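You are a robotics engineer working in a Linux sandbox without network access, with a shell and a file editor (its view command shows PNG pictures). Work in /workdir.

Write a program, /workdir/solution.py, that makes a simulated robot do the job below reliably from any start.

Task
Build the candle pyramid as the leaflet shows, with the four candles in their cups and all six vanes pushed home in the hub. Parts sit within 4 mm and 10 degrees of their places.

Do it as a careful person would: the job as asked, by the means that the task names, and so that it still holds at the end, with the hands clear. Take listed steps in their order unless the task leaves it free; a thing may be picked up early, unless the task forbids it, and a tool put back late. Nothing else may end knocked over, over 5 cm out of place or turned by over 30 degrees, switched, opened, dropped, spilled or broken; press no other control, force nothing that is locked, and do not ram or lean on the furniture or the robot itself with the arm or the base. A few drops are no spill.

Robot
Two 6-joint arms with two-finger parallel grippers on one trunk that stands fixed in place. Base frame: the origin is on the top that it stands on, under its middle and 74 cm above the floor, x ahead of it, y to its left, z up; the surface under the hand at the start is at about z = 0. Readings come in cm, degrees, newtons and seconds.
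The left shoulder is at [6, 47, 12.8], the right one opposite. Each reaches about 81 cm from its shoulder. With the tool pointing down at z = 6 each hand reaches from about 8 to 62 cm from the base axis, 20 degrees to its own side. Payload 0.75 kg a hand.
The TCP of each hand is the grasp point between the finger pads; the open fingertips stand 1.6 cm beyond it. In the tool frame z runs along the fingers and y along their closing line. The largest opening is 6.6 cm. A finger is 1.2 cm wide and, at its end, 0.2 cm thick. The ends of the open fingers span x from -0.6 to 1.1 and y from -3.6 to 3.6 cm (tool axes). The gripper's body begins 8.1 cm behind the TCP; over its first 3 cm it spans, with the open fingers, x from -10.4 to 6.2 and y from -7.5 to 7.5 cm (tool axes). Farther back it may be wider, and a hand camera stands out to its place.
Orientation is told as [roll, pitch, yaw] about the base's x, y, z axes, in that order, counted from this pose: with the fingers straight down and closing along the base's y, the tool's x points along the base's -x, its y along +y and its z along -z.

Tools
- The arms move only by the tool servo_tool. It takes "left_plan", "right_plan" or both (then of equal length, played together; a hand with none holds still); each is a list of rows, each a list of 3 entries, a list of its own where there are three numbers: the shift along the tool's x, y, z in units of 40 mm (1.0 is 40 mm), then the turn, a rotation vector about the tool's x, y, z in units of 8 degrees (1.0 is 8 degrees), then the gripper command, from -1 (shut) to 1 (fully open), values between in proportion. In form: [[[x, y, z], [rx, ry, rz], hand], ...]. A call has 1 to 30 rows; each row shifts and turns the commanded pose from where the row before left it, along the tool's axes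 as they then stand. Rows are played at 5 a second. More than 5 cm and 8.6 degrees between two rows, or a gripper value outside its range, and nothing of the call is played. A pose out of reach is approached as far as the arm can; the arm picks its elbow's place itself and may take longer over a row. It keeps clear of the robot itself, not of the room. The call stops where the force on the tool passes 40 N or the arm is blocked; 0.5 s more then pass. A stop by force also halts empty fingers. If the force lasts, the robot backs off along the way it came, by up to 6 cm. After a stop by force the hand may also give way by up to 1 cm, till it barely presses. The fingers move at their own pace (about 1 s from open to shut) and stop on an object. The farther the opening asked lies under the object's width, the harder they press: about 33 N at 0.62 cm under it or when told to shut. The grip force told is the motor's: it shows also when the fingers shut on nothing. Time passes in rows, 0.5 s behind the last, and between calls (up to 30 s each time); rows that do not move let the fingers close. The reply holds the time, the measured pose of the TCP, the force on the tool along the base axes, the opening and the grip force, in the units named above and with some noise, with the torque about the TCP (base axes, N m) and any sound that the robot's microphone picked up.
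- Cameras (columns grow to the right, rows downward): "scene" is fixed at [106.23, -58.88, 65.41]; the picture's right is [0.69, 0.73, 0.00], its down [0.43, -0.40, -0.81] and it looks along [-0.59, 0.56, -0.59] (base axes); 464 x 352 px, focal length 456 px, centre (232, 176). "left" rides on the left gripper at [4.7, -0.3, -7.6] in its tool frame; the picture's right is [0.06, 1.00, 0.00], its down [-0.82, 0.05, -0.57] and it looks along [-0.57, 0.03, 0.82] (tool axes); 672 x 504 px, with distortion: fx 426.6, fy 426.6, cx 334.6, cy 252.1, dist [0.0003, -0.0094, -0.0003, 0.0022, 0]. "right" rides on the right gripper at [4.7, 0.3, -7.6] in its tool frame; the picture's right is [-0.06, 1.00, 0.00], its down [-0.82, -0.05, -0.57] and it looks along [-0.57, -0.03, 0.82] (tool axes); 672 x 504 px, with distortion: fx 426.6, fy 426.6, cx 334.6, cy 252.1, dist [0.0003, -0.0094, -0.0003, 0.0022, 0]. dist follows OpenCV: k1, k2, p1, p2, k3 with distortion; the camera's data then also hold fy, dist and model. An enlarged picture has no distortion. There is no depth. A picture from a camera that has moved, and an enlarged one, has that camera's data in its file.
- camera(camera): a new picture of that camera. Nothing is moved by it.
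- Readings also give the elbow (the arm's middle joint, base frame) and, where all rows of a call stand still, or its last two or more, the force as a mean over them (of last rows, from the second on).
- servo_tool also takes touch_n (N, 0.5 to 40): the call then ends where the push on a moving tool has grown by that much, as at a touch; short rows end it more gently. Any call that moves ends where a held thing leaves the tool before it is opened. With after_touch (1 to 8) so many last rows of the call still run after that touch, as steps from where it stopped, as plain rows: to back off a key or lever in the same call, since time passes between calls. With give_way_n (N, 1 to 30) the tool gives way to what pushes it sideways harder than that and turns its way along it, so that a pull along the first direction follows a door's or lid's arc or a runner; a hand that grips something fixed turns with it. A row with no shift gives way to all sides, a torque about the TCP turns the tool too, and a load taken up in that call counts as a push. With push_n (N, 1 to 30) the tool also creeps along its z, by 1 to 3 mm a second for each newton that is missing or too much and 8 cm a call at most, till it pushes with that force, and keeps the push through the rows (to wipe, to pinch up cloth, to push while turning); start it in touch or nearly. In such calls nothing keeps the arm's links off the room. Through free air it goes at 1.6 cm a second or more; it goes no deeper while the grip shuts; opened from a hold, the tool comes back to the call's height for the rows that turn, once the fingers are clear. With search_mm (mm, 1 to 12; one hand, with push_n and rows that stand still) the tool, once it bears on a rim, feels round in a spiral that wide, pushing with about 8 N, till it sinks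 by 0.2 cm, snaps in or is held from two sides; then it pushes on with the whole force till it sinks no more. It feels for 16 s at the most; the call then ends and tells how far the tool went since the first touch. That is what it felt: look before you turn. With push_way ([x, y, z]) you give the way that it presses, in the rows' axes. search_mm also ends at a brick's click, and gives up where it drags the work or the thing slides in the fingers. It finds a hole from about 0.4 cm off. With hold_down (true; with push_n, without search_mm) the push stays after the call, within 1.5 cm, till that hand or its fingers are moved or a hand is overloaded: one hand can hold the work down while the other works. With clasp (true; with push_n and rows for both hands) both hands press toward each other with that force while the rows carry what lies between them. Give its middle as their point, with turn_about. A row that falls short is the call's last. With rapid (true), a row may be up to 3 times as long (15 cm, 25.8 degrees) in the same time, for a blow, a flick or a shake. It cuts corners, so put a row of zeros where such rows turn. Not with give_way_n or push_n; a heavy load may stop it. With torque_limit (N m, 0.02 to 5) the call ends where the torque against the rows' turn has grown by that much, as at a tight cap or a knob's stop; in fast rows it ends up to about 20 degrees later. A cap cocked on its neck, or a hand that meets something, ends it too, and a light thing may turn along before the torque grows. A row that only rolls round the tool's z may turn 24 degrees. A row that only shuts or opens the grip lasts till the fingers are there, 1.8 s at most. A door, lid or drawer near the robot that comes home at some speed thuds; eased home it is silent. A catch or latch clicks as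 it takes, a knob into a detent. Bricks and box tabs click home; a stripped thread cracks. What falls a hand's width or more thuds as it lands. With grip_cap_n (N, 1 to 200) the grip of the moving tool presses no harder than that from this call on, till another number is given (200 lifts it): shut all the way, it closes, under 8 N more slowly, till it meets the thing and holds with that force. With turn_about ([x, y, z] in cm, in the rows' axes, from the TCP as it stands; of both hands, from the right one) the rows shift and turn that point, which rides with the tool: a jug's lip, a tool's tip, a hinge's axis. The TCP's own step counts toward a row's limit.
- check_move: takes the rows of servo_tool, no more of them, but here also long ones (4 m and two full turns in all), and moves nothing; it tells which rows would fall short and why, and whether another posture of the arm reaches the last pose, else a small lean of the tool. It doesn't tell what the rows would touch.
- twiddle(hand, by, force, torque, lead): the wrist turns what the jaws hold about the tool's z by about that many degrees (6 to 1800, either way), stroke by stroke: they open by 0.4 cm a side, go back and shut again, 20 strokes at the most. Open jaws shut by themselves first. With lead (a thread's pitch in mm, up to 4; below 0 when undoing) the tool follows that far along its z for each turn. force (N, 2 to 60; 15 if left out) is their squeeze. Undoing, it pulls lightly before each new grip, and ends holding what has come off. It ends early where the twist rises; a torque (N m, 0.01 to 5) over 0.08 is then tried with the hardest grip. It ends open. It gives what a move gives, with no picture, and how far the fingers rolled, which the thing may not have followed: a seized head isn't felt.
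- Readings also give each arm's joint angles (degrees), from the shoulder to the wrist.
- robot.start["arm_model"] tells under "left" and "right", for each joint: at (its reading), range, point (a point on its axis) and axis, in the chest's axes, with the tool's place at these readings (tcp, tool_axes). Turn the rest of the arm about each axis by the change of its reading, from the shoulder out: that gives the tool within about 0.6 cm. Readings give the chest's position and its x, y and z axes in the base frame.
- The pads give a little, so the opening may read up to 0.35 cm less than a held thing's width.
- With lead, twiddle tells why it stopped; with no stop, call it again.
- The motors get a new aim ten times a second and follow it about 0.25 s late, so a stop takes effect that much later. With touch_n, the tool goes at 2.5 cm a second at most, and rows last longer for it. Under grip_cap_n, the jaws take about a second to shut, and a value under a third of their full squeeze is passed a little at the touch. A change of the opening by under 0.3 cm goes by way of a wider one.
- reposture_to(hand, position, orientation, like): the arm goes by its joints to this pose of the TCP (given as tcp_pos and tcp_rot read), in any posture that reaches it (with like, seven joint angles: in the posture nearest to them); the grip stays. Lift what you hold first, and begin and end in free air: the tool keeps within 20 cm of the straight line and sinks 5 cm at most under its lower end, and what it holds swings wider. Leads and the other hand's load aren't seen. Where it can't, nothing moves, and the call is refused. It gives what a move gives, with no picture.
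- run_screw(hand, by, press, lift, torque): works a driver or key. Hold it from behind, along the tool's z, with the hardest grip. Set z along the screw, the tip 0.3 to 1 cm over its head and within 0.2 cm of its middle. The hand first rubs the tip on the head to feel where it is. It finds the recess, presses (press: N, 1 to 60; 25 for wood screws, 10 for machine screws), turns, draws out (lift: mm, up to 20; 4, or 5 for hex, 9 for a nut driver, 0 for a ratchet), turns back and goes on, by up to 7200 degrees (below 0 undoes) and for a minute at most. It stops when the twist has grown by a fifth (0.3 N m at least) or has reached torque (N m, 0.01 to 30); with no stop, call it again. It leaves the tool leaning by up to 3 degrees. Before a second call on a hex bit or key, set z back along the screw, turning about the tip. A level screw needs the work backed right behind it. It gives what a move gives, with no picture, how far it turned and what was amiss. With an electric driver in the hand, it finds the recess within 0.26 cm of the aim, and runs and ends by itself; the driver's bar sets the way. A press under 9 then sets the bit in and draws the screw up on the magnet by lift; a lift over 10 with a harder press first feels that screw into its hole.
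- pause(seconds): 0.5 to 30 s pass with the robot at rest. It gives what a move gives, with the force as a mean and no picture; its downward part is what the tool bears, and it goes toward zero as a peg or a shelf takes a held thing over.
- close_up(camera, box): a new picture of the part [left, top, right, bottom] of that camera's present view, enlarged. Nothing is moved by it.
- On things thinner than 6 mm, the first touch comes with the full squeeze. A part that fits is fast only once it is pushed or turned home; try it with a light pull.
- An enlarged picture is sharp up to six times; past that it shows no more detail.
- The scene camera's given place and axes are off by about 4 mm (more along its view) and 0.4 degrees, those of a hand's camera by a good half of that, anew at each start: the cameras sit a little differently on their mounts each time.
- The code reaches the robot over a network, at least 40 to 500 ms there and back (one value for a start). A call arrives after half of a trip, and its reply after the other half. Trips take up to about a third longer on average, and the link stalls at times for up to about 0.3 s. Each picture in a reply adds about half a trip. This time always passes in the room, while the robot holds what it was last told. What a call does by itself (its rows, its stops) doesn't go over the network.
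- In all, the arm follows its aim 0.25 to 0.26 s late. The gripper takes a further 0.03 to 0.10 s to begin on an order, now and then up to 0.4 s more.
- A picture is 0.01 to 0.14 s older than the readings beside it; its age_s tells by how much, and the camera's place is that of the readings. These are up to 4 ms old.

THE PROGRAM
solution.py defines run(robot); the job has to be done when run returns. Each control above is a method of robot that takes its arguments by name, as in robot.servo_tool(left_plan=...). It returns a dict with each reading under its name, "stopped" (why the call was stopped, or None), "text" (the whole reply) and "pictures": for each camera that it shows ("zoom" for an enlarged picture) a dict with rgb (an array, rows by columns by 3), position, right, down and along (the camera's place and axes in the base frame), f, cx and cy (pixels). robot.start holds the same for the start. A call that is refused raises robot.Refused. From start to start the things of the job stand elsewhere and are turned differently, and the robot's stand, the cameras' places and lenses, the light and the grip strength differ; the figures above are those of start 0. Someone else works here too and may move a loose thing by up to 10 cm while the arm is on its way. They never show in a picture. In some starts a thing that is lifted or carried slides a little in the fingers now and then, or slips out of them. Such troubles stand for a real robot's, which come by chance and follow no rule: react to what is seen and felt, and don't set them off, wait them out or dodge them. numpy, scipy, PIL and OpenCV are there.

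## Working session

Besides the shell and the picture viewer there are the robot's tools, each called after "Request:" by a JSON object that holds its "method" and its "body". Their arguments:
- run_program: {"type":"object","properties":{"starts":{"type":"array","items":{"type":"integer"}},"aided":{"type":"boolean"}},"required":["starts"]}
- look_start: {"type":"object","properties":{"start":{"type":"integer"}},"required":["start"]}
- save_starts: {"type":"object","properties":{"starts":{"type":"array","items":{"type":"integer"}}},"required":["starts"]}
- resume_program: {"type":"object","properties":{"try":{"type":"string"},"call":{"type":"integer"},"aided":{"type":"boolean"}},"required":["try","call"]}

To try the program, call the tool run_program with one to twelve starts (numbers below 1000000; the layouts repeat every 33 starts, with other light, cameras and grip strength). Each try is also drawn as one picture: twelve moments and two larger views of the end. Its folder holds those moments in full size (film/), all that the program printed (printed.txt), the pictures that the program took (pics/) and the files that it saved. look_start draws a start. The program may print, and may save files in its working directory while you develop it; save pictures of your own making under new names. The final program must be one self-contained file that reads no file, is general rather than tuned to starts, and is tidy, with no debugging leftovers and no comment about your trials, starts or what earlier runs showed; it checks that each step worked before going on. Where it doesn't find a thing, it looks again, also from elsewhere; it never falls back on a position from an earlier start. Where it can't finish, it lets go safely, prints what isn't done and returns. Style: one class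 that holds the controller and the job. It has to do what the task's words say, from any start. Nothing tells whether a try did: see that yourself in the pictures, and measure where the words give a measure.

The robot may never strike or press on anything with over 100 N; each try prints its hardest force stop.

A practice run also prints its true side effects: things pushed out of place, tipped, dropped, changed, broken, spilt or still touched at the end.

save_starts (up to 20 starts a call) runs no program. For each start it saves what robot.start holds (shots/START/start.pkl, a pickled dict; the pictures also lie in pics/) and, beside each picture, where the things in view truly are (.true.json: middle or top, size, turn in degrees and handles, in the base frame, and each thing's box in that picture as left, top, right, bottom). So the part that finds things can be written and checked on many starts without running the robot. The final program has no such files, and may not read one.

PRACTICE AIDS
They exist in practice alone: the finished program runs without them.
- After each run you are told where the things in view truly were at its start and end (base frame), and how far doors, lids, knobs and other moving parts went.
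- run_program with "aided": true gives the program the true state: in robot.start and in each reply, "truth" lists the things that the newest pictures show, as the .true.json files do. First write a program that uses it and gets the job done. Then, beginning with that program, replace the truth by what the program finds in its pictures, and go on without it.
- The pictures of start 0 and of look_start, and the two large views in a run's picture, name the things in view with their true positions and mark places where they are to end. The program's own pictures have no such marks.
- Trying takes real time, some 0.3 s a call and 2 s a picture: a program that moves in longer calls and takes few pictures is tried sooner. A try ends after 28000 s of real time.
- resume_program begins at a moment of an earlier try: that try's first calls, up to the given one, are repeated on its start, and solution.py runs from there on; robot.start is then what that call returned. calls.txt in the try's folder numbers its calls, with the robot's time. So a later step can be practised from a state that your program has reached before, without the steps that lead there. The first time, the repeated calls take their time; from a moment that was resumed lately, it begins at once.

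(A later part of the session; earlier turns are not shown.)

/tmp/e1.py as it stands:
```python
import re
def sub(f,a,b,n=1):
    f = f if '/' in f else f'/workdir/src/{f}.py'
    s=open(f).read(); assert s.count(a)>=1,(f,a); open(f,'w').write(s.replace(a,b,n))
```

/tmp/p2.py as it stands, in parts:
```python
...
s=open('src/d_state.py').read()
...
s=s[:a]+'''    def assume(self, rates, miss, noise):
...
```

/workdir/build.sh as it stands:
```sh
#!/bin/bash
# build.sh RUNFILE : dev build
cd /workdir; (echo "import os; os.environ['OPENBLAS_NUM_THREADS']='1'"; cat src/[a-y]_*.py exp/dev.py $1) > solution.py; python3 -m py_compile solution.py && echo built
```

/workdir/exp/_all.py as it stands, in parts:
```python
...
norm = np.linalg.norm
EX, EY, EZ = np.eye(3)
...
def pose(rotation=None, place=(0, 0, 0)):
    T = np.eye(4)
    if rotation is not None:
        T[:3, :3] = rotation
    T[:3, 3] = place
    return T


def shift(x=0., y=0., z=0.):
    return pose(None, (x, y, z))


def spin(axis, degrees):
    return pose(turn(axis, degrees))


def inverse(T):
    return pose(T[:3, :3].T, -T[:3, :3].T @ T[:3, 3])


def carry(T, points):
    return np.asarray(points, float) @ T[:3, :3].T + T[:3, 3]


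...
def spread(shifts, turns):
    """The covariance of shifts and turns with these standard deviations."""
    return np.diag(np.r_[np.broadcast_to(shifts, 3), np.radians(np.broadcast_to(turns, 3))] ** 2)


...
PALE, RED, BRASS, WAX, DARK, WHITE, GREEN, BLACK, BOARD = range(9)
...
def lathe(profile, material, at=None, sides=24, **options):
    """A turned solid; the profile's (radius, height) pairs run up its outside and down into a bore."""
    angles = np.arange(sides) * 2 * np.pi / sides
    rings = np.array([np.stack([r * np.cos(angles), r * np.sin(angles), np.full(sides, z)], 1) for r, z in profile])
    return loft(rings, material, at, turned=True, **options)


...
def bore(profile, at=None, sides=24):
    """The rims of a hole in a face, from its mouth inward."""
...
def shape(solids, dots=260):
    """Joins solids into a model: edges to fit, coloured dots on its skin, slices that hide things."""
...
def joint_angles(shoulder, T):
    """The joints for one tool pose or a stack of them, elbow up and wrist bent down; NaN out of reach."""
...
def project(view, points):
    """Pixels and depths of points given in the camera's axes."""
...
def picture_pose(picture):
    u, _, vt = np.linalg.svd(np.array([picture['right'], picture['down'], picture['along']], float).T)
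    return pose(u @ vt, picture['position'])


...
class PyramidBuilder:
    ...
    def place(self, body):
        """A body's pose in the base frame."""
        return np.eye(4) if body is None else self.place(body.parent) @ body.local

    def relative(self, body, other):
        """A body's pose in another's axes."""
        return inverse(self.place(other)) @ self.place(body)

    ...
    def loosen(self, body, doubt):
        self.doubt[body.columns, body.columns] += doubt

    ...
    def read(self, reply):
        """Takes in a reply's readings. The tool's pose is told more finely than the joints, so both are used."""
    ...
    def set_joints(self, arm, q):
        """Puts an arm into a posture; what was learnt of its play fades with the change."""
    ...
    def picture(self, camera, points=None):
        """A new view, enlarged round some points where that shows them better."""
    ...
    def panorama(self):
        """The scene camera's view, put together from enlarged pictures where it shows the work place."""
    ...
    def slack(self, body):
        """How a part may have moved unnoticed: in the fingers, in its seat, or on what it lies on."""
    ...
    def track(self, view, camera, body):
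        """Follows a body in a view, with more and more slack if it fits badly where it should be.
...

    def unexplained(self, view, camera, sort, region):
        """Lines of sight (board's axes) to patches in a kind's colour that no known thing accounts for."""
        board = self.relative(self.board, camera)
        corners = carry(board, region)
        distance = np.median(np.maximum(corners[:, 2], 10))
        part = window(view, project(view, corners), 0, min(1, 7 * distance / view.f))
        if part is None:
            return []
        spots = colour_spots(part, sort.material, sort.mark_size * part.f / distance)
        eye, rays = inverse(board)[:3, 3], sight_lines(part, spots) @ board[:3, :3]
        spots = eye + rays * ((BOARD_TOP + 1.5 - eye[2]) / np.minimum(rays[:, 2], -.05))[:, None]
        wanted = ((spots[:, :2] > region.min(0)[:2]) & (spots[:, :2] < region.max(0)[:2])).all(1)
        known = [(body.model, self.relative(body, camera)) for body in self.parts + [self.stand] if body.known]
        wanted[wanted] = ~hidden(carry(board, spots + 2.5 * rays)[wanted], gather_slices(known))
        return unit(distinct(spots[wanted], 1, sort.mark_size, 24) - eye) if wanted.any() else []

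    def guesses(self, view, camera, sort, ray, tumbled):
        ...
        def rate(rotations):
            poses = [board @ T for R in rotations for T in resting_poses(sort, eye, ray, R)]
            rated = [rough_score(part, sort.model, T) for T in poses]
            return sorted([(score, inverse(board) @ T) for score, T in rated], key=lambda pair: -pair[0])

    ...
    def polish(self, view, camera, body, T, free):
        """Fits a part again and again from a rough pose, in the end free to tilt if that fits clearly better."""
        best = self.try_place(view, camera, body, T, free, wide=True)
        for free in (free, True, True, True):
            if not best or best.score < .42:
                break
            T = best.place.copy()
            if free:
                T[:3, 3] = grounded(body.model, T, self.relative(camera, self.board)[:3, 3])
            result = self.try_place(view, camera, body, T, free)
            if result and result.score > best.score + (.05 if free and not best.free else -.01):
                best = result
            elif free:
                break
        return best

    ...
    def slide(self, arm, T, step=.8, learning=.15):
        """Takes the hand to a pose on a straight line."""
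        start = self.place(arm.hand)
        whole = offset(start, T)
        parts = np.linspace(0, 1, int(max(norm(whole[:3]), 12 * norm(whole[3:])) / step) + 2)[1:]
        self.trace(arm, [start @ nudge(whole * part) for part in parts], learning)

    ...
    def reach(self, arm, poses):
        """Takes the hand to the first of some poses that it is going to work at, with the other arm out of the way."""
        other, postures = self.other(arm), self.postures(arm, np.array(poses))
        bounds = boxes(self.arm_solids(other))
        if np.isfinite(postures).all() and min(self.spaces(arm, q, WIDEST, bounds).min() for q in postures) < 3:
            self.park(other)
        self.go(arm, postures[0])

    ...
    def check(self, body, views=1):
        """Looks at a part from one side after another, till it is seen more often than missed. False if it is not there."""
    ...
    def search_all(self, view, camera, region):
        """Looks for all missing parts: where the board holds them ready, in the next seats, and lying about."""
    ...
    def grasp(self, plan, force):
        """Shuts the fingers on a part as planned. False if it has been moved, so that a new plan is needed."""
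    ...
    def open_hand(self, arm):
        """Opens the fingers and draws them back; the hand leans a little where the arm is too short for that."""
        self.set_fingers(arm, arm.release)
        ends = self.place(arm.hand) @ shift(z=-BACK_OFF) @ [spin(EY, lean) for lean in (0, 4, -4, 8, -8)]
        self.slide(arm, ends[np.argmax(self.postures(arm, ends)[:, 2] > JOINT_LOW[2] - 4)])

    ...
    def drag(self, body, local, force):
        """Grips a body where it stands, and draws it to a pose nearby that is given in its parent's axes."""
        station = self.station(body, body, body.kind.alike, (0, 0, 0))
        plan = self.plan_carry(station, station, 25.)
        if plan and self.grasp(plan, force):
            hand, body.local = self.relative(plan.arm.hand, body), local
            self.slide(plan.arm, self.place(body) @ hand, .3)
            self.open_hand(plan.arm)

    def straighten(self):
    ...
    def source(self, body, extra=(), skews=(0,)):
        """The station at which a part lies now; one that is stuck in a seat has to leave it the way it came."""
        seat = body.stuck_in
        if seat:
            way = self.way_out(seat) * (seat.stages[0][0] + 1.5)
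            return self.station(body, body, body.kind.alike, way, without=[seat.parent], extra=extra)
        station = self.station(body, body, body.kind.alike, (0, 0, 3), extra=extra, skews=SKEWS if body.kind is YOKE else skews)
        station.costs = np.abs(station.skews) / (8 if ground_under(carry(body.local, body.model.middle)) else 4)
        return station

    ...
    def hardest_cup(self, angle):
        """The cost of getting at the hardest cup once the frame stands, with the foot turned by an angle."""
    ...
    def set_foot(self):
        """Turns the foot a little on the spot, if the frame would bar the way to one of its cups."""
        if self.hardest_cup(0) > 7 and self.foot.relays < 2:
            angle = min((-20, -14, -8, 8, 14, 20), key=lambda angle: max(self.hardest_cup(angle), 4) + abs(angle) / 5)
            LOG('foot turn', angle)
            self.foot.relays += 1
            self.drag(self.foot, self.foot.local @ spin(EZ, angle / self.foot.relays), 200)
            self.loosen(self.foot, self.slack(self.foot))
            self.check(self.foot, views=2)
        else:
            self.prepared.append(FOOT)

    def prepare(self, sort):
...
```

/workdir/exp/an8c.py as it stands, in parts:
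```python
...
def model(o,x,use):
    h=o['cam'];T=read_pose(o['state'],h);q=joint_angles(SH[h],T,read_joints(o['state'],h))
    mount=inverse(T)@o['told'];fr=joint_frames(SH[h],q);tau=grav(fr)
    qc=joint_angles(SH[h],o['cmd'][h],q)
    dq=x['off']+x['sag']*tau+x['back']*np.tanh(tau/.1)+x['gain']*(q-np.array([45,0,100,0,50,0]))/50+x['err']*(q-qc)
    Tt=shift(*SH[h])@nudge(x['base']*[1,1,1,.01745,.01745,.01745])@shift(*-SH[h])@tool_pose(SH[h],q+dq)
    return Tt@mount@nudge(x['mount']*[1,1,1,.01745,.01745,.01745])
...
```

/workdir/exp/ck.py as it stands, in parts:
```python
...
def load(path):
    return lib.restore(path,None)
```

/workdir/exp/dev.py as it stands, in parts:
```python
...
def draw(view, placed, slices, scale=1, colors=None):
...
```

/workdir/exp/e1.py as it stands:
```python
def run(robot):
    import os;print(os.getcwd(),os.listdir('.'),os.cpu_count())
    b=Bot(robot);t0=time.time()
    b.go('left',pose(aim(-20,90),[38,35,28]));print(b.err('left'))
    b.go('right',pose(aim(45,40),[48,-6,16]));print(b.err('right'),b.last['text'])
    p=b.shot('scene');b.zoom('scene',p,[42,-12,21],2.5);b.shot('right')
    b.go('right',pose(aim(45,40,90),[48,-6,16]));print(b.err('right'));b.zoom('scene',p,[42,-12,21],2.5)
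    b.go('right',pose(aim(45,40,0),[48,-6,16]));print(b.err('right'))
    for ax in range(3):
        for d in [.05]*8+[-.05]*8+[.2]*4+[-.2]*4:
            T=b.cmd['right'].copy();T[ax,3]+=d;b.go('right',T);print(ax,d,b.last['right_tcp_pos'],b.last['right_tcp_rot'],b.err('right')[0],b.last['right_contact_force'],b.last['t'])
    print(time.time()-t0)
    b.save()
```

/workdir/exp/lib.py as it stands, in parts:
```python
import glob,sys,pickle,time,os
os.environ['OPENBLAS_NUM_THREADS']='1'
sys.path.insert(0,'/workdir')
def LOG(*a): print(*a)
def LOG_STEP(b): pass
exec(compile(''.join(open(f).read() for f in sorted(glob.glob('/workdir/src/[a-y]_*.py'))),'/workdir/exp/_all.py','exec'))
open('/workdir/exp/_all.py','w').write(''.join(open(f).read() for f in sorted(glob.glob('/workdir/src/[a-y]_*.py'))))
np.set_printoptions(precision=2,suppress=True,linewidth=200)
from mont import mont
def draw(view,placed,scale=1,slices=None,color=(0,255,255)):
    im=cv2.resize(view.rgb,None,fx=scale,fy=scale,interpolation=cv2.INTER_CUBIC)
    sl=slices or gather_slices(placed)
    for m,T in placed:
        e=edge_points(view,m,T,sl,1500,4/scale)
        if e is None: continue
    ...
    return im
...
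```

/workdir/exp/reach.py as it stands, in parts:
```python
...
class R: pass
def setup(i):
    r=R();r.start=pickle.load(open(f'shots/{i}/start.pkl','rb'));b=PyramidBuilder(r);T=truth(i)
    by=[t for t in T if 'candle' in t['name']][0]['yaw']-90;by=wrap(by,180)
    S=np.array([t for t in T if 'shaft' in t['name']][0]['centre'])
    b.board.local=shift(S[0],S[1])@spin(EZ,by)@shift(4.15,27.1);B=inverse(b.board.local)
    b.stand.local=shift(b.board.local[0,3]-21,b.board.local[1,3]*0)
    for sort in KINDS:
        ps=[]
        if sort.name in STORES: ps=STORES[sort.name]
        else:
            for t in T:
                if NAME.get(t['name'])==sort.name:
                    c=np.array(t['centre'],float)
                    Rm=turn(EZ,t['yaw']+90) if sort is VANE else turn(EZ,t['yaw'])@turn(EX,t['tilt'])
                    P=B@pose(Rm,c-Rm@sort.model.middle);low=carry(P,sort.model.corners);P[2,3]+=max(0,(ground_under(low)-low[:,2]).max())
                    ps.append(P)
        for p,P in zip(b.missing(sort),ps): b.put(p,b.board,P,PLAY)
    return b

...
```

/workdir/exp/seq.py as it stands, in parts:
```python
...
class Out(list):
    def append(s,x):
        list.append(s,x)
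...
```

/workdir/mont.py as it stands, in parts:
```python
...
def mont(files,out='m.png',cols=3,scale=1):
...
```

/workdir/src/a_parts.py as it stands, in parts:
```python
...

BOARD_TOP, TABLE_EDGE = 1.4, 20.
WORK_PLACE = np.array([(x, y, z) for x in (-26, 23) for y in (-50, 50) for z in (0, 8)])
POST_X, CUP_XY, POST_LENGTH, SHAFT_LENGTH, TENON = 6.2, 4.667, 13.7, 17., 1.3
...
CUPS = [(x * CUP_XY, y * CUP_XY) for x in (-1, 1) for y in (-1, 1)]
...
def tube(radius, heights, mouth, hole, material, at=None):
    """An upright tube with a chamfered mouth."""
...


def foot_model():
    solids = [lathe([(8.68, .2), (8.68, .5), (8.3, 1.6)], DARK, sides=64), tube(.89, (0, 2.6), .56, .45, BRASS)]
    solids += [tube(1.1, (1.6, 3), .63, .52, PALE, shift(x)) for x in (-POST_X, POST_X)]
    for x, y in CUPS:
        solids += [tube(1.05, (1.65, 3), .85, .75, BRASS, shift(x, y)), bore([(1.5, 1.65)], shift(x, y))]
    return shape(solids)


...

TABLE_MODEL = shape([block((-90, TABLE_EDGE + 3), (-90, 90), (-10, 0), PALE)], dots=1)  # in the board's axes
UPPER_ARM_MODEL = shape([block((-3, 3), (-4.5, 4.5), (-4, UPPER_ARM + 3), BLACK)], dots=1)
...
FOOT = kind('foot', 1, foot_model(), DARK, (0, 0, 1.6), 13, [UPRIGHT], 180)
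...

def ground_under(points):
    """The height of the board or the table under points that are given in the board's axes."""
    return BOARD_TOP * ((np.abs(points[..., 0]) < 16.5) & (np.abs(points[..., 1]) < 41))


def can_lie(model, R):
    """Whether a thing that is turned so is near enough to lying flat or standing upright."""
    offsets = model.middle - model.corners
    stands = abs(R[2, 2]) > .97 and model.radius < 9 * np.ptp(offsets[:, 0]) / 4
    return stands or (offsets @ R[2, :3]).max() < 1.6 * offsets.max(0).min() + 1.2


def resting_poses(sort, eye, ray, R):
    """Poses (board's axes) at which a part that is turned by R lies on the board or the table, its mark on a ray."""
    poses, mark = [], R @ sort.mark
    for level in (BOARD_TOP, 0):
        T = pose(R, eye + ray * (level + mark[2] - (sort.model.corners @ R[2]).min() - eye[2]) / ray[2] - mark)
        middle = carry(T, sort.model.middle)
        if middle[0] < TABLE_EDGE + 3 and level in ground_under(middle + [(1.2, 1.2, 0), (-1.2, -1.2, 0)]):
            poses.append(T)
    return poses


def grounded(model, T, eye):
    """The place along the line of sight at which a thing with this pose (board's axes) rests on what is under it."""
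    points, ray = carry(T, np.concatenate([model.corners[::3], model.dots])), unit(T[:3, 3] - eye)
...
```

```bash
cd /workdir/exp; cat > /tmp/e3.py <<'EOF'
exec(open('/tmp/e1.py').read())
sub('j_job','''        if self.hardest_cup(0) > 7 and self.foot.relays < 2:
''','''        if self.hardest_cup(0) > 7 and self.foot.failures < 3:
''')
sub('j_job','''            self.foot.relays += 1
            self.drag(self.foot, self.foot.local @ spin(EZ, angle / self.foot.relays), 200)
            self.loosen(self.foot, self.slack(self.foot))
            self.check(self.foot, views=2)
        else:
            self.prepared.append(FOOT)
''','''            self.foot.failures += 1
            if not self.drag(self.foot, self.foot.local @ spin(EZ, angle), 200):
                return
            self.loosen(self.foot, self.slack(self.foot))
            self.check(self.foot, views=2)
        self.prepared.append(FOOT)
''')
sub('i_hand','''        """Grips a body where it stands, and draws it to a pose nearby that is given in its parent's axes."""''','''        """Grips a body where it stands, and draws it to a pose nearby in its parent's axes. False if it does not."""''')
sub('i_hand','''        if plan and self.grasp(plan, force):
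            hand, body.local = self.relative(plan.arm.hand, body), local
            self.slide(plan.arm, self.place(body) @ hand, .3)
            self.open_hand(plan.arm)
''','''        if not plan or not self.grasp(plan, force):
            return False
        hand, body.local = self.relative(plan.arm.hand, body), local
        self.slide(plan.arm, self.place(body) @ hand, .3)
        self.open_hand(plan.arm)
        return True
''')
EOF
python3 /tmp/e3.py; cat /tmp/s1.txt; cat ck.py; cat dev.py; sed -n 196,214p ../src/c_fit.py; grep -n "LOST\|TROUBLE\|TRUTH\|adopt" ../runs/027_start7/log.txt | tail -12 | cut -c1-220; ls ../runs/027_start7/ck* | tail -5; ls ../runs/027_start7/pics | sed -n '/^51[0-9]/,/^560/p' | grep png | tr '\n' ' '
```

```text
20 foot+8 tuR1 poR2 poR2 yoR8k-40 shR3 caR2> caL4 caR1 caR1 caR0 huR1 vaL1 +60 vaL1 +60 vaL1 +60 vaL1 +60 vaL1 +60 vaL2 125s 140MB 
from lib import *
import lib,io
exec(open('/workdir/exp/dev.py').read().replace("def LOG(*a):","def _LOG(*a):"),lib.__dict__)
from lib import *
def load(path):
    return lib.restore(path,None)


# ================================================================ DEV HARNESS
import resource, io, pickle, time, os, sys, traceback, re
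np.set_printoptions(precision=2, suppress=True, linewidth=220)
NAME={'pyramid foot':'foot','tree turntable':'turntable','turned post':'post','pyramid yoke':'yoke','brass shaft':'shaft','small beeswax candle':'candle','vane hub':'hub','pyramid vane':'vane'}
_S = Record(calls=0, t=0., out=None, pics=0, truth=None, t0=time.time())
def LOG(*a):
    if _S.out is None: _S.out = open('log.txt', 'a')
    a = [np.round(x, 2) if isinstance(x, (float, np.floating)) else x for x in a]
    print(f'[{_S.calls} {_S.t:.0f}s]', *[str(x).replace('\n', '') for x in a], file=_S.out, flush=True)
def draw(view, placed, slices, scale=1, colors=None):
    im = cv2.resize(view.rgb, None, fx=scale, fy=scale, interpolation=cv2.INTER_CUBIC)
    for k, (m, T) in enumerate(placed):
        e = edge_points(view, m, T, slices, 1500, 4 / scale)
        if e is None: continue
        for u in project(view, carry(T, e.local)):
            u = (u + .5) * scale - .5
            im[min(int(round(u[1])), im.shape[0] - 1), min(int(round(u[0])), im.shape[1] - 1)] = colors[k] if colors else (0, 255, 255)
    return im
class Spy:
    def __init__(s, robot): s.r = robot; s.start = robot.start; s.Refused = robot.Refused
    def __getattr__(s, name):
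        def call(**k):
            r = getattr(s.r, name)(**k); _S.calls += 1; _S.t = r.get('t', _S.t)
            if r.get('truth'): _S.truth = r['truth']
            extra = [l for l in r['text'].split('\n') if l.strip() and not re.match(r'(t:|left_|right_|chest|(left|right) joints allow|Picture|picture|hardest press|stops so far)', l)]
            if name not in ('camera', 'close_up') and (extra or r['stopped']): LOG('TEXT', name, r['stopped'], ' | '.join(extra)[:400])
            return r
        return call
def _globals():
    g = {}
    for k in KINDS:
        g['k' + k.name] = k; g['m' + k.name] = k.model
    return g
class _P(pickle.Pickler):
    def persistent_id(s, o):
        if isinstance(o, Spy): return 'robot'
        if o is Record: return 'Record'
        if isinstance(o, Record):
            for n, v in _globals().items():
                if v is o: return n
def checkpoint(b, tag):
    d = dict(b.__dict__); d['reply'] = None
    with open(f'ck_{_S.calls:04d}_{tag}.pkl', 'wb') as f: _P(f).dump(d)
def restore(path, robot):
    class U(pickle.Unpickler):
        def persistent_load(s, n): return robot if n == 'robot' else Record if n == 'Record' else _globals()[n]
    b = Dev.__new__(Dev); b.__dict__.update(U(open(path, 'rb')).load())
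    return b
class Dev(PyramidBuilder):
    def picture(self, camera, points=None):
        self.flush()
        q0 = [a.q for a in self.arms]
        v = super().picture(camera, points)
        for a, q in zip(self.arms, q0):
            if VERBOSE and np.abs(a.q - q).max() > .08: LOG('  crept', a.name, a.q - q)
        _S.view = v, camera, [], _S.calls
        return v
    def flush(self):
        if getattr(_S, 'view', None) and _S.view[2]:
            v, c, L, n = _S.view; os.makedirs('ov', exist_ok=True)
            eye = inverse(self.place(c))
            if _S.calls == n:
                sl0 = gather_slices([(m, eye @ T) for m, T in self.solids([a for a in self.arms if a.camera is c]) + [(a.hand.model, self.place(a.hand)) for a in self.arms]])
                im = draw(v, [(b.model, self.relative(b, c)) for b, _, _ in L], sl0, 1, [{True: (0, 255, 255), False: (255, 0, 0), None: (255, 255, 0)}[r] for _, r, _ in L])
                cv2.imwrite(f'ov/{n:04d}_{c.name}.jpg', im[..., ::-1], [1, 93])
            LOG('  look', c.name, f'f{v.f:.0f}', ' '.join(t for *_, t in L))
        _S.view = None
    def try_fit(self, *a, **k):
        r = super().try_fit(*a, **k); _S.fits = getattr(_S, 'fits', [])[-3:] + [r]
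        return r
    def take_fit(self, r):
        _S.taken = r; super().take_fit(r)
    def track(self, view, camera, body, *a, **k):
        _S.fits = []; ok = super().track(view, camera, body, *a, **k); r = _S.taken if ok else _S.fits[0]
        if getattr(_S, 'view', None) and r is not None:
            pre = '' if r is _S.fits[0] else f'{_S.fits[0].score:.2f}>' + '>' * (_S.fits.index(r) - 1)
            _S.view[2].append((body, ok, f"{body.name[:4]}{ {True:'+',False:'-',None:'?'}[ok]}{pre}{r.score:.2f}/z{norm(r.z):.1f}/s{r.share:.1f}".replace('0.', '.')))
        return ok
    def look(self, *a, **k):
        r = super().look(*a, **k); self.flush(); return r
    def play(self, *a, **k):
        self.flush(); return super().play(*a, **k)
    def compare(self, bodies=None):
        if not _S.truth: return
        out = ''
        for b in bodies or self.parts:
            c = carry(self.place(b), b.model.middle); ts = [t for t in _S.truth if NAME.get(t['name']) == b.name]
            if ts and b.known:
                t = min(ts, key=lambda t: norm(c - t['centre'])); out += f"{b.name} " + (f"{t['centre']} t{t['tilt']} " if bodies else '') + f"d{np.round(c - t['centre'], 2)} | "
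        LOG('TRUTH', out)
    def watch(self, arm, seat, stage, *a, **k):
        r = super().watch(arm, seat, stage, *a, **k); self.compare([*stage[1], arm.held]); return r
    def review(self, bodies):
        try: return super().review(bodies)
        finally: self.compare(bodies[-2:]); LOG('MISFIT', ' '.join(f'{b.name[:2]}{self.misfit(b, b.seat):.1f}' for b in bodies if b.seat))
    def plan_seats(self):
        super().plan_seats(); self.seats = [s for s in self.seats if s.kind.name not in SKIP]
    def start_up(self):
        super().start_up(); self.flush(); self.compare()
def LOG_STEP(b):
    b.flush(); n = sum(s.part is not None for s in b.seats)
    t, b.last_trouble = b.last_trouble, str(b.last_trouble); checkpoint(b, str(n))
    LOG('STEP', n, 'cpu', round(time.process_time()), 'real', round(time.time() - _S.t0), 'MB', resource.getrusage(0).ru_maxrss // 1024)
def start(robot):
    spy = Spy(robot); LOG('start')
    if robot.start['t'] > .5:
        path = open('/workdir/resume.txt').read().strip(); b = restore(path, spy); _S.calls = int(os.path.basename(path)[3:7])
        b.read(robot.start)
    else:
        b = Dev(spy)
    return b
VERBOSE = False
SKIP = ()


def colour_spots(view, material, size):
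    """The middles of patches of a material that are about size pixels wide, the clearest first."""
    chance = cv2.GaussianBlur(material_chances(view, [material])[..., 0], (0, 0), max(size / 3.2, .8))
    reach = 2 * int(max(size * .6, 2)) + 1
    rows, columns = np.nonzero((chance == cv2.dilate(chance, np.ones((reach, reach), np.uint8))) & (chance > .28))
    spots = np.c_[columns, rows][np.argsort(-chance[rows, columns])]
    return spots[np.sort(np.unique(spots // (reach // 2), axis=0, return_index=True)[1])].astype(float)


def rough_score(view, model, T):
    """How well a rough pose (camera's axes) agrees with the picture, and that pose moved onto it."""
    seen = clues(view, model, T, gather_slices([(model, T)]), 70, 50)
    if not seen or len(seen[0]) < 12:
        return 0., T
    points, normals, dots, materials = seen
    scores = clue_score(view, 1, project(view, points) + JITTER, normals, project(view, dots) + JITTER, materials)
    return scores.max() * min(1, len(points) / 30), shift(*JITTER[scores.argmax(), 0] * T[2, 3] / view.f) @ T
304:[307 526s] TRUTH shaft [47.7, 1.6, 11.5] t0 d[0.56 0.06 0.08] | hub [47.8, 1.6, 22.6] t1 d[0.42 0.03 0.16] | 
318:[320 547s] TROUBLE the hub cannot be seen well enough at its seat
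348:[366 639s] TRUTH shaft [47.7, 1.7, 11.5] t0 d[0.46 0.06 0.06] | hub [48.2, 2.1, 24.4] t1 d[0.4  0.08 0.17] | 
363:[380 664s] TRUTH shaft [47.7, 1.7, 11.5] t1 d[0.56 0.14 0.06] | hub [47.6, 1.8, 22.5] t1 d[0.45 0.09 0.2 ] | 
377:[393 685s] TROUBLE the hub cannot be seen well enough at its seat
390:[416 726s] TRUTH shaft [47.7, 1.6, 11.5] t0 d[0.47 0.14 0.03] | hub [47.8, 1.7, 24.5] t1 d[0.42 0.1  0.21] | 
401:[426 742s] TRUTH shaft [47.8, 1.7, 11.5] t1 d[0.38 0.07 0.03] | hub [47.8, 1.8, 22.5] t1 d[0.44 0.1  0.17] | 
415:[439 763s] TROUBLE the hub cannot be seen well enough at its seat
435:[471 818s] LOST hub [39.82 -7.46 15.67]
436:[473 820s] TROUBLE the hub slipped out of the fingers
449:[516 892s] TROUBLE the hub is not to be found
462:[558 965s] TROUBLE the hub is not to be found
../runs/027_start7/ck_0462_5.pkl
../runs/027_start7/ck_0473_5.pkl
../runs/027_start7/ck_0516_5.pkl
../runs/027_start7/ck_0558_5.pkl
../runs/027_start7/ck_0600_5.pkl
512_left.png 520_scene.png 521_zoom.png 522_zoom.png 523_zoom.png 524_zoom.png 525_zoom.png 526_zoom.png 527_zoom.png 528_zoom.png 529_zoom.png 530_scene.png 531_zoom.png 532_zoom.png 533_zoom.png 534_zoom.png 535_zoom.png 536_zoom.png 537_zoom.png 538_zoom.png 539_zoom.png 541_left.png 543_right.png 545_left.png 547_right.png 549_left.png 551_right.png 553_left.png 556_right.png 558_left.png 
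```

```bash
cd /workdir; for f in runs/027*/log.txt runs/026*/log.txt; do echo -n "$f "; grep STEP $f | tail -1; done; free -m; cat > /tmp/e3.py <<'EOF'
exec(open('/tmp/e1.py').read())
sub('a_parts','''def foot_model():
    solids = [lathe([(8.68, .2), (8.68, .5), (8.3, 1.6)], DARK, sides=64), tube(.89, (0, 2.6), .56, .45, BRASS)]
    solids += [tube(1.1, (1.6, 3), .63, .52, PALE, shift(x)) for x in (-POST_X, POST_X)]
    for x, y in CUPS:
        solids += [tube(1.05, (1.65, 3), .85, .75, BRASS, shift(x, y)), bore([(1.5, 1.65)], shift(x, y))]
    return shape(solids)
''','''def foot_fittings():
    solids = [tube(.89, (0, 2.6), .56, .45, BRASS)]
    solids += [tube(1.1, (FOOT_TOP, 3), .63, .52, PALE, shift(x)) for x in (-POST_X, POST_X)]
    for x, y in CUPS:
        solids += [tube(1.05, (1.65, 3), .85, .75, BRASS, shift(x, y)), bore([(1.5, 1.65)], shift(x, y))]
    return solids


def foot_model():
    return shape([lathe([(8.68, .2), (8.68, .5), (FOOT_RADIUS, FOOT_TOP)], DARK, sides=64)] + foot_fittings())
''')
sub('a_parts','BOARD_TOP, TABLE_EDGE = 1.4, 20.','BOARD_TOP, TABLE_EDGE, FOOT_TOP, FOOT_RADIUS = 1.4, 20., 1.6, 8.3')
sub('a_parts','''TABLE_MODEL = shape(''','''FITTINGS_MODEL = shape(foot_fittings(), dots=1)
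TABLE_MODEL = shape(''')
sub('a_parts','''def ground_under(points):
    """The height of the board or the table under points that are given in the board's axes."""
    return BOARD_TOP * ((np.abs(points[..., 0]) < 16.5) & (np.abs(points[..., 1]) < 41))


''','')
sub('a_parts','offsets.max(0).min() + 1.2','offsets.max(0).min() + 1.7')
sub('a_parts','''def resting_poses(sort, eye, ray, R):
    """Poses (board's axes) at which a part that is turned by R lies on the board or the table, its mark on a ray."""
    poses, mark = [], R @ sort.mark
    for level in (BOARD_TOP, 0):
        T = pose(R, eye + ray * (level + mark[2] - (sort.model.corners @ R[2]).min() - eye[2]) / ray[2] - mark)
        middle = carry(T, sort.model.middle)
        if middle[0] < TABLE_EDGE + 3 and level in ground_under(middle + [(1.2, 1.2, 0), (-1.2, -1.2, 0)]):
            poses.append(T)
    return poses


def grounded(model, T, eye):
''','''def resting_poses(sort, eye, ray, R, ground_under):
    """Poses (board's axes) at which a part that is turned by R lies on the ground, its mark on a ray."""
    poses, mark, lowest = [], R @ sort.mark, sort.model.corners[(sort.model.corners @ R[2]).argmin()]
    for level in (BOARD_TOP, 0, BOARD_TOP + FOOT_TOP):
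        T = pose(R, eye + ray * (level + mark[2] - lowest @ R[2] - eye[2]) / ray[2] - mark)
        middle = carry(T, sort.model.middle)
        feet = [middle + (1.2, 1.2, 0), middle - (1.2, 1.2, 0)] + [carry(T, lowest)] * int(abs(R[2]).max() < .99)
        if middle[0] < TABLE_EDGE + 3 and level in ground_under(np.array(feet)):
            poses.append(T)
    return poses


def grounded(model, T, eye, ground_under):
''')
sub('e_look','''    def unexplained(self, view, camera, sort, region):
''','''    def ground_under(self, points):
        """The height of the table, the board or the foot under points that are given in the board's axes."""
        on_foot = self.foot.known & (norm(points[..., :2] - self.foot.local[:2, 3], axis=-1) < FOOT_RADIUS)
        return np.where(on_foot, BOARD_TOP + FOOT_TOP, BOARD_TOP * (np.abs(points[..., :2]) < (16.5, 41)).all(-1))

    def unexplained(self, view, camera, sort, region):
''')
sub('e_look','''        known = [(body.model, self.relative(body, camera)) for body in self.parts + [self.stand] if body.known]
''','''        known = [(FITTINGS_MODEL if body is self.foot and self.seats and sort.material != DARK else body.model,
                  self.relative(body, camera)) for body in self.parts + [self.stand] if body.known]
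''')
sub('e_look','resting_poses(sort, eye, ray, R)]','resting_poses(sort, eye, ray, R, self.ground_under)]')
sub('e_look','self.relative(camera, self.board)[:3, 3])\n            result','self.relative(camera, self.board)[:3, 3], self.ground_under)\n            result')
sub('j_job','(8 if ground_under(','(8 if self.ground_under(')
sub('/workdir/exp/reach.py','ground_under(low)','1.4*(np.abs(low[:,:2])<(16.5,41)).all(1)')
EOF
python3 /tmp/e3.py; cat runs/027_start7/pics/543_right.json | cut -c1-600; grep -n "def read\b" -A22 src/d_state.py;  grep -n "def put" -A18 src/d_state.py
```

```text
runs/027_start0/log.txt [896 1325s] STEP 12 cpu 169 real 3172 MB 378
runs/027_start10/log.txt [710 1132s] STEP 12 cpu 159 real 2494 MB 365
runs/027_start14/log.txt [581 736s] STEP 12 cpu 130 real 1656 MB 205
runs/027_start2/log.txt [189 156s] STEP 2 cpu 67 real 451 MB 240
runs/027_start26/log.txt [592 812s] STEP 5 cpu 138 real 1976 MB 471
runs/027_start3/log.txt [707 956s] STEP 12 cpu 141 real 2082 MB 388
runs/027_start5/log.txt [235 298s] STEP 3 cpu 140 real 735 MB 353
runs/027_start7/log.txt [600 1037s] STEP 5 cpu 129 real 2160 MB 325
runs/026_start0/log.txt [851 1474s] STEP 9 cpu 187 real 2996
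runs/026_start19/log.txt [833 1418s] STEP 9 cpu 219 real 2744
runs/026_start2/log.txt [493 761s] STEP 4 cpu 139 real 1504
runs/026_start3/log.txt [910 1390s] STEP 9 cpu 190 real 2941
runs/026_start7/log.txt [869 1624s] STEP 9 cpu 189 real 3006
               total        used        free      shared  buff/cache   available
Mem:            3987         368        3513          13         338        3618
Swap:              0           0           0
{"position": [31.38, -23.75, 33.85], "right": [-0.6678, 0.7437, 0.032], "down": [0.4214, 0.3422, 0.8399], "along": [0.6136, 0.5743, -0.5418], "f": 426.6, "cx": 334.6, "cy": 252.1, "fy": 426.6, "dist": [0.0003, -0.0094, -0.0003, 0.0022, 0], "model": "radial", "age_s": 0.093}
130:    def read(self, reply):
131-        """Takes in a reply's readings. The tool's pose is told more finely than the joints, so both are used."""
132-        self.reply = reply
133-        for arm in self.arms:
134-            q = read_joints(reply, arm.name)
135-            frames = joint_frames(arm.shoulder, q)
136-            weights = np.r_[np.full(3, 100.), np.full(3, 1300.)]
137-            rates = weights[:, None] * (twists(inverse(frames[-1])) @ joint_twists(frames))
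138-            misses = weights * offset(frames[-1], read_pose(reply, arm.name))
139-            self.set_joints(arm, q + np.degrees(np.linalg.solve(rates.T @ rates + 1700. ** 2 * np.eye(6), rates.T @ misses)))
140-            arm.gap = max(round(float(reply[arm.name + '_finger_gap']), 2), 0.)
141-            arm.hand.model = fingers_model(arm.gap)
142-        return reply
143-
144-    def set_joints(self, arm, q):
145-        """Puts an arm into a posture; what was learnt of its play fades with the change."""
146-        kept, columns = np.exp(-norm(q - arm.q) / 25), arm.hand.columns
147-        self.doubt[columns] *= kept
148-        self.doubt[:, columns] *= kept
149-        self.loosen(arm.hand, PLAY * (1 - kept ** 2))
150-        arm.hand.local = nudge(kept * offset(np.eye(4), arm.hand.local))
151-        arm.q, arm.flange.local = q, tool_pose(arm.shoulder, q + arm.offsets)
152-
96:    def put(self, body, parent, local, doubt):
97-        """Forgets what was known of a body, and takes it to be here."""
98-        body.parent, body.local, body.known = parent, local, True
99-        self.doubt[body.columns] = self.doubt[:, body.columns] = 0
100-        self.doubt[body.columns, body.columns] = doubt
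101-
102-    def attach(self, body, parent):
103-        """From now on a body moves with this parent."""
104-        change = np.eye(len(self.doubt))
105-        change[body.columns] = self.relative_rates(body, parent)
106-        self.doubt = change @ self.doubt @ change.T
107-        body.local, body.parent = self.relative(body, parent), parent
108-
109-    def loosen(self, body, doubt):
110-        self.doubt[body.columns, body.columns] += doubt
111-
112-    def correct(self, gain, step, certainty):
113-        """Takes in a measurement that is told in units of its own prior spread."""
114-        self.doubt -= gain @ (np.eye(len(step)) - np.linalg.inv(np.eye(len(step)) + certainty)) @ gain.T
```

```bash
cd /workdir/exp; cat > t7.py <<'EOF'
from ck import *
import json
def pic(path):
    d=json.load(open(path+'.json'));d['rgb']=cv2.imread(path+'.png')[...,::-1].copy();return d
D='/workdir/runs/027_start7/'
b=load(D+'ck_0516_5.pkl')
for p in b.parts: p.shunned=[]
class Rb:
    def __init__(s,names): s.names=list(names)
    def camera(s,camera): return {'pictures':{camera:pic(D+'pics/'+s.names.pop(0))}}
    def close_up(s,camera,box): return {'pictures':{'zoom':pic(D+'pics/'+s.names.pop(0))}}
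ims=[]
def show(v,c):
    if b.hub.known:
        print('hub',b.middle(b.hub),b.hub.local[2,:3]);T=b.relative(b.hub,c);u=project(v,carry(T,b.hub.model.middle)[None])[0].astype(int)
        im=draw(v,[(b.hub.model,T)],2);ims.append(im[max(2*u[1]-150,0):2*u[1]+150,max(2*u[0]-150,0):2*u[0]+150]);b.hub.known=False
b.robot=Rb(['520_scene']+[f'{k}_zoom' for k in range(521,530)])
v=b.panorama();t=time.time();b.search_all(v,b.scene,WORK_PLACE);print('scene',b.hub.known,time.time()-t);show(v,b.scene)
for name in ('541_left','543_right','547_right','551_right','556_right'):
    arm=b.left if 'left' in name else b.right;P=pic(D+'pics/'+name);s=-arm.side
    nominal=pose(np.array([(.06*-s,1,0),(-.82,.05*-s,-.57),(-.57,.03*-s,.82)]).T,(4.7,.3*s,-7.6));u,_,w=np.linalg.svd(nominal[:3,:3]);nominal[:3,:3]=u@w
    b.set_joints(arm,joint_angles(arm.shoulder,picture_pose(P)@inverse(nominal)));b.loosen(arm.hand,spread(.2,.4))
    b.robot=Rb([name]);v=b.picture(arm.camera);r=[b.track(v,arm.camera,p) for p in b.parts if p.known][:4]
    t=time.time();b.search_all(v,arm.camera,WORK_PLACE);print(name,r,b.hub.known,time.time()-t);show(v,arm.camera)
if ims: mont(ims,'/workdir/m.png',6,.8)
EOF
python3 t7.py 2>&1 | tail -20
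```

```text
scene False 3.4667203426361084
hub adopt True 0.85
541_left [True, True, True, None] True 9.637449979782104
hub [44.15 -8.42  4.19] [0.19 0.81 0.55]
Traceback (most recent call last):
  File "/workdir/exp/t7.py", line 24, in <module>
    t=time.time();b.search_all(v,arm.camera,WORK_PLACE);print(name,r,b.hub.known,time.time()-t);show(v,arm.camera)
                                                                                                ~~~~^^^^^^^^^^^^^^
  File "/workdir/exp/t7.py", line 16, in show
    im=draw(v,[(b.hub.model,T)],2);ims.append(im[max(2*u[1]-150,0):2*u[1]+150,max(2*u[0]-150,0):2*u[0]+150]);b.hub.known=False
  File "<string>", line 15, in draw
  File "/workdir/exp/_all.py", line 734, in edge_points
    keep[keep] = ~hidden(points[keep], slices)
                  ~~~~~~^^^^^^^^^^^^^^^^^^^^^^
  File "/workdir/exp/_all.py", line 699, in hidden
    along = rays @ slices.centres.T
                   ^^^^^^^^^^^^^^
AttributeError: 'int' object has no attribute 'centres'
```

View /workdir/m.png

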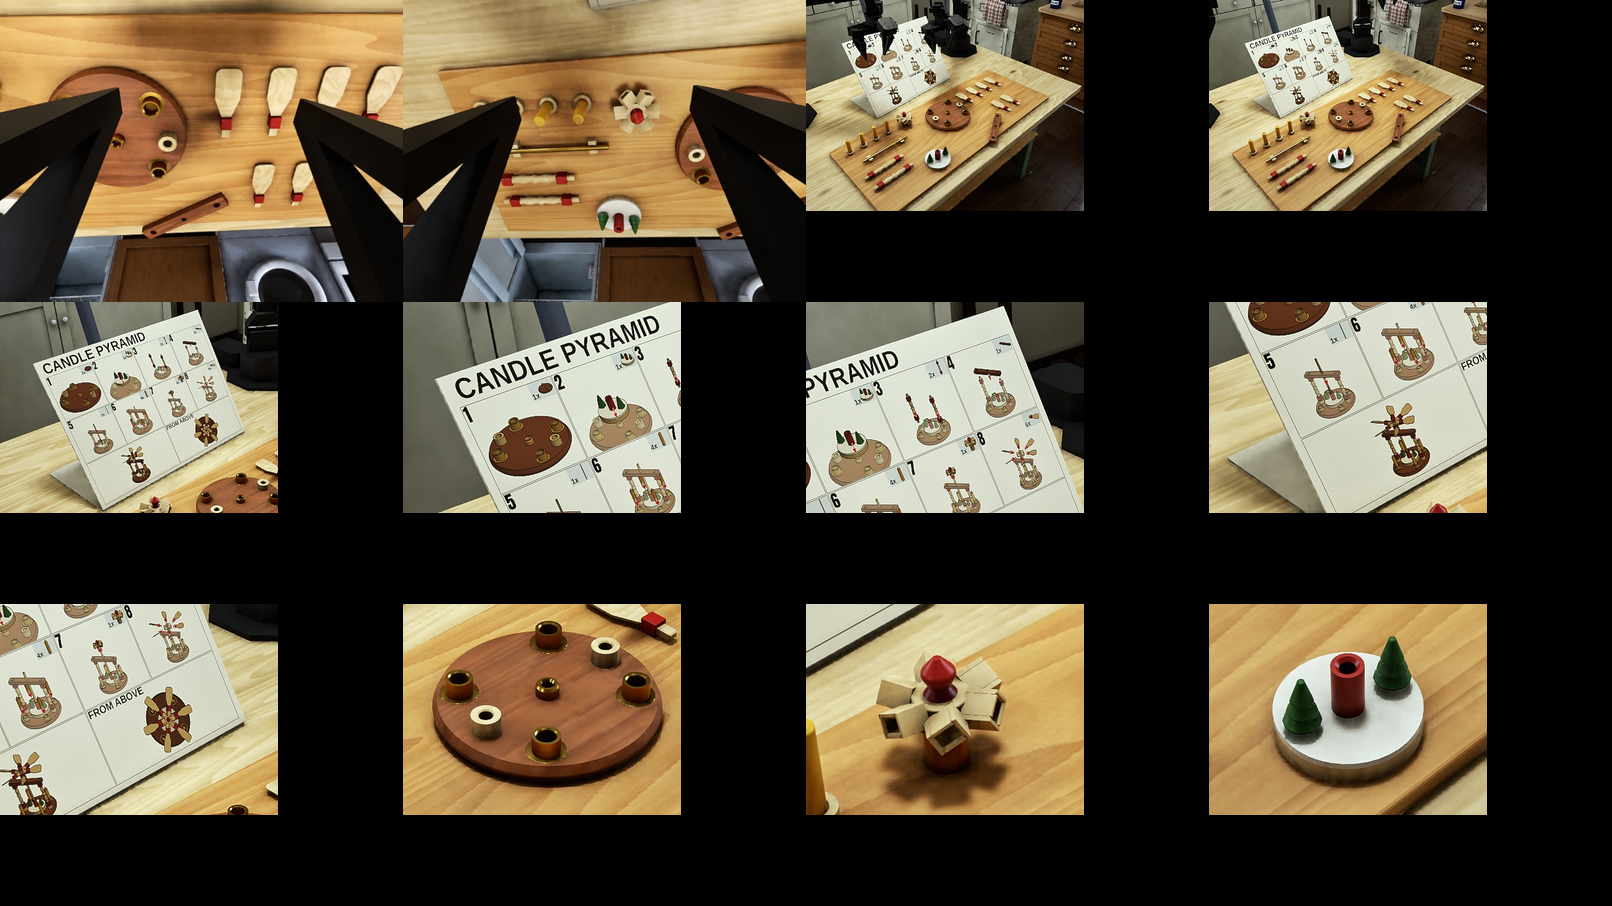

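```bash
cd /workdir/exp; sed -i 's/draw(v,\[(b.hub.model,T)\],2)/draw(v,[(b.hub.model,T)],gather_slices([(b.hub.model,T)]),2)/' t7.py; python3 t7.py 2>&1 | tail -20
```

```text
scene False 3.4158987998962402
hub adopt True 0.85
541_left [True, True, True, None] True 9.611464500427246
hub [44.15 -8.42  4.19] [0.19 0.81 0.55]
  look left f427 foot+.85/z1.1/s.5 turn+.85/z.9/s.3 post+.88/z.4/s.5 post?.77/z.6/s.1 yoke+.84/z.7/s.3 cand?.92/z.1/s.2 vane+.94/z.7/s.8 vane+.95/z.5/s.8 vane+.96/z.9/s.8
hub adopt True 0.78
543_right [True, True, None, True] True 9.872499465942383
hub [44.01 -8.93  4.44] [-0.2  -0.81  0.55]
  look right f427 foot+.85/z.7/s.5 turn+.77/z.5/s.3 post+.83/z.9/s.5 yoke+.87/z1.4/s.4 vane+.96/z1.8/s.5 vane+.96/z.6/s.3
547_right [True, None, None, None] False 0.02136683464050293
  look right f427 foot+.98/z.7/s.6 cand+.77/z.6/s.9 cand-.58/z1.0/s1.0 cand+.72/z.3/s1.0
551_right [True, True, True, True] False 3.259882688522339
  look right f427 foot+.89/z.7/s.3 turn+.87/z1.1/s.4 post+.84/z1.4/s.4 post+.86/z1.1/s.5 yoke+.94/z1.6/s.8 shaf+.89/z.4/s.3 vane+.85/z1.0/s.1 vane-.62/z.5/s1.0
hub adopt True 0.82
556_right [True, True, None, None] True 7.035973310470581
hub [44.2  -8.77  4.07] [-0.59  0.59  0.55]
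```

View /workdir/m.png

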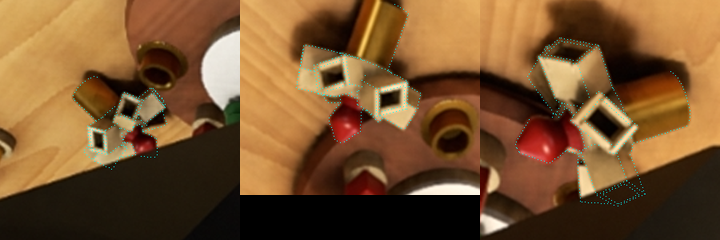

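```bash
cd /workdir; cat exp/run1.py; ./build.sh exp/run1.py; cd exp; nohup nice python3 seq.py 0 3 4 6 7 9 10 11 12 13 15 16 17 18 19 21 22 23 25 26 29 31 32 > /tmp/s3.txt 2>&1 &
sleep 100; cat /tmp/s3.txt
```

```text
SKIP = ()
def run(robot):
    b = start(robot)
    try:
        b.build()
    except Exception:
        LOG('CRASH', ' // '.join(l.strip() for l in traceback.format_exc().split('\n') if '~~' not in l and '^^' not in l)[-900:]); print('CRASH'); return
    b.finish()
built
0 tuR0 poR2 poR2 yoL1 shR3 caR0> caL2 caR0 caR1 caR0 huR1 vaL0 vaL1 -60 vaL0 -60 vaL0 -60 vaL0 -50 vaL0 58s 147MB 
```

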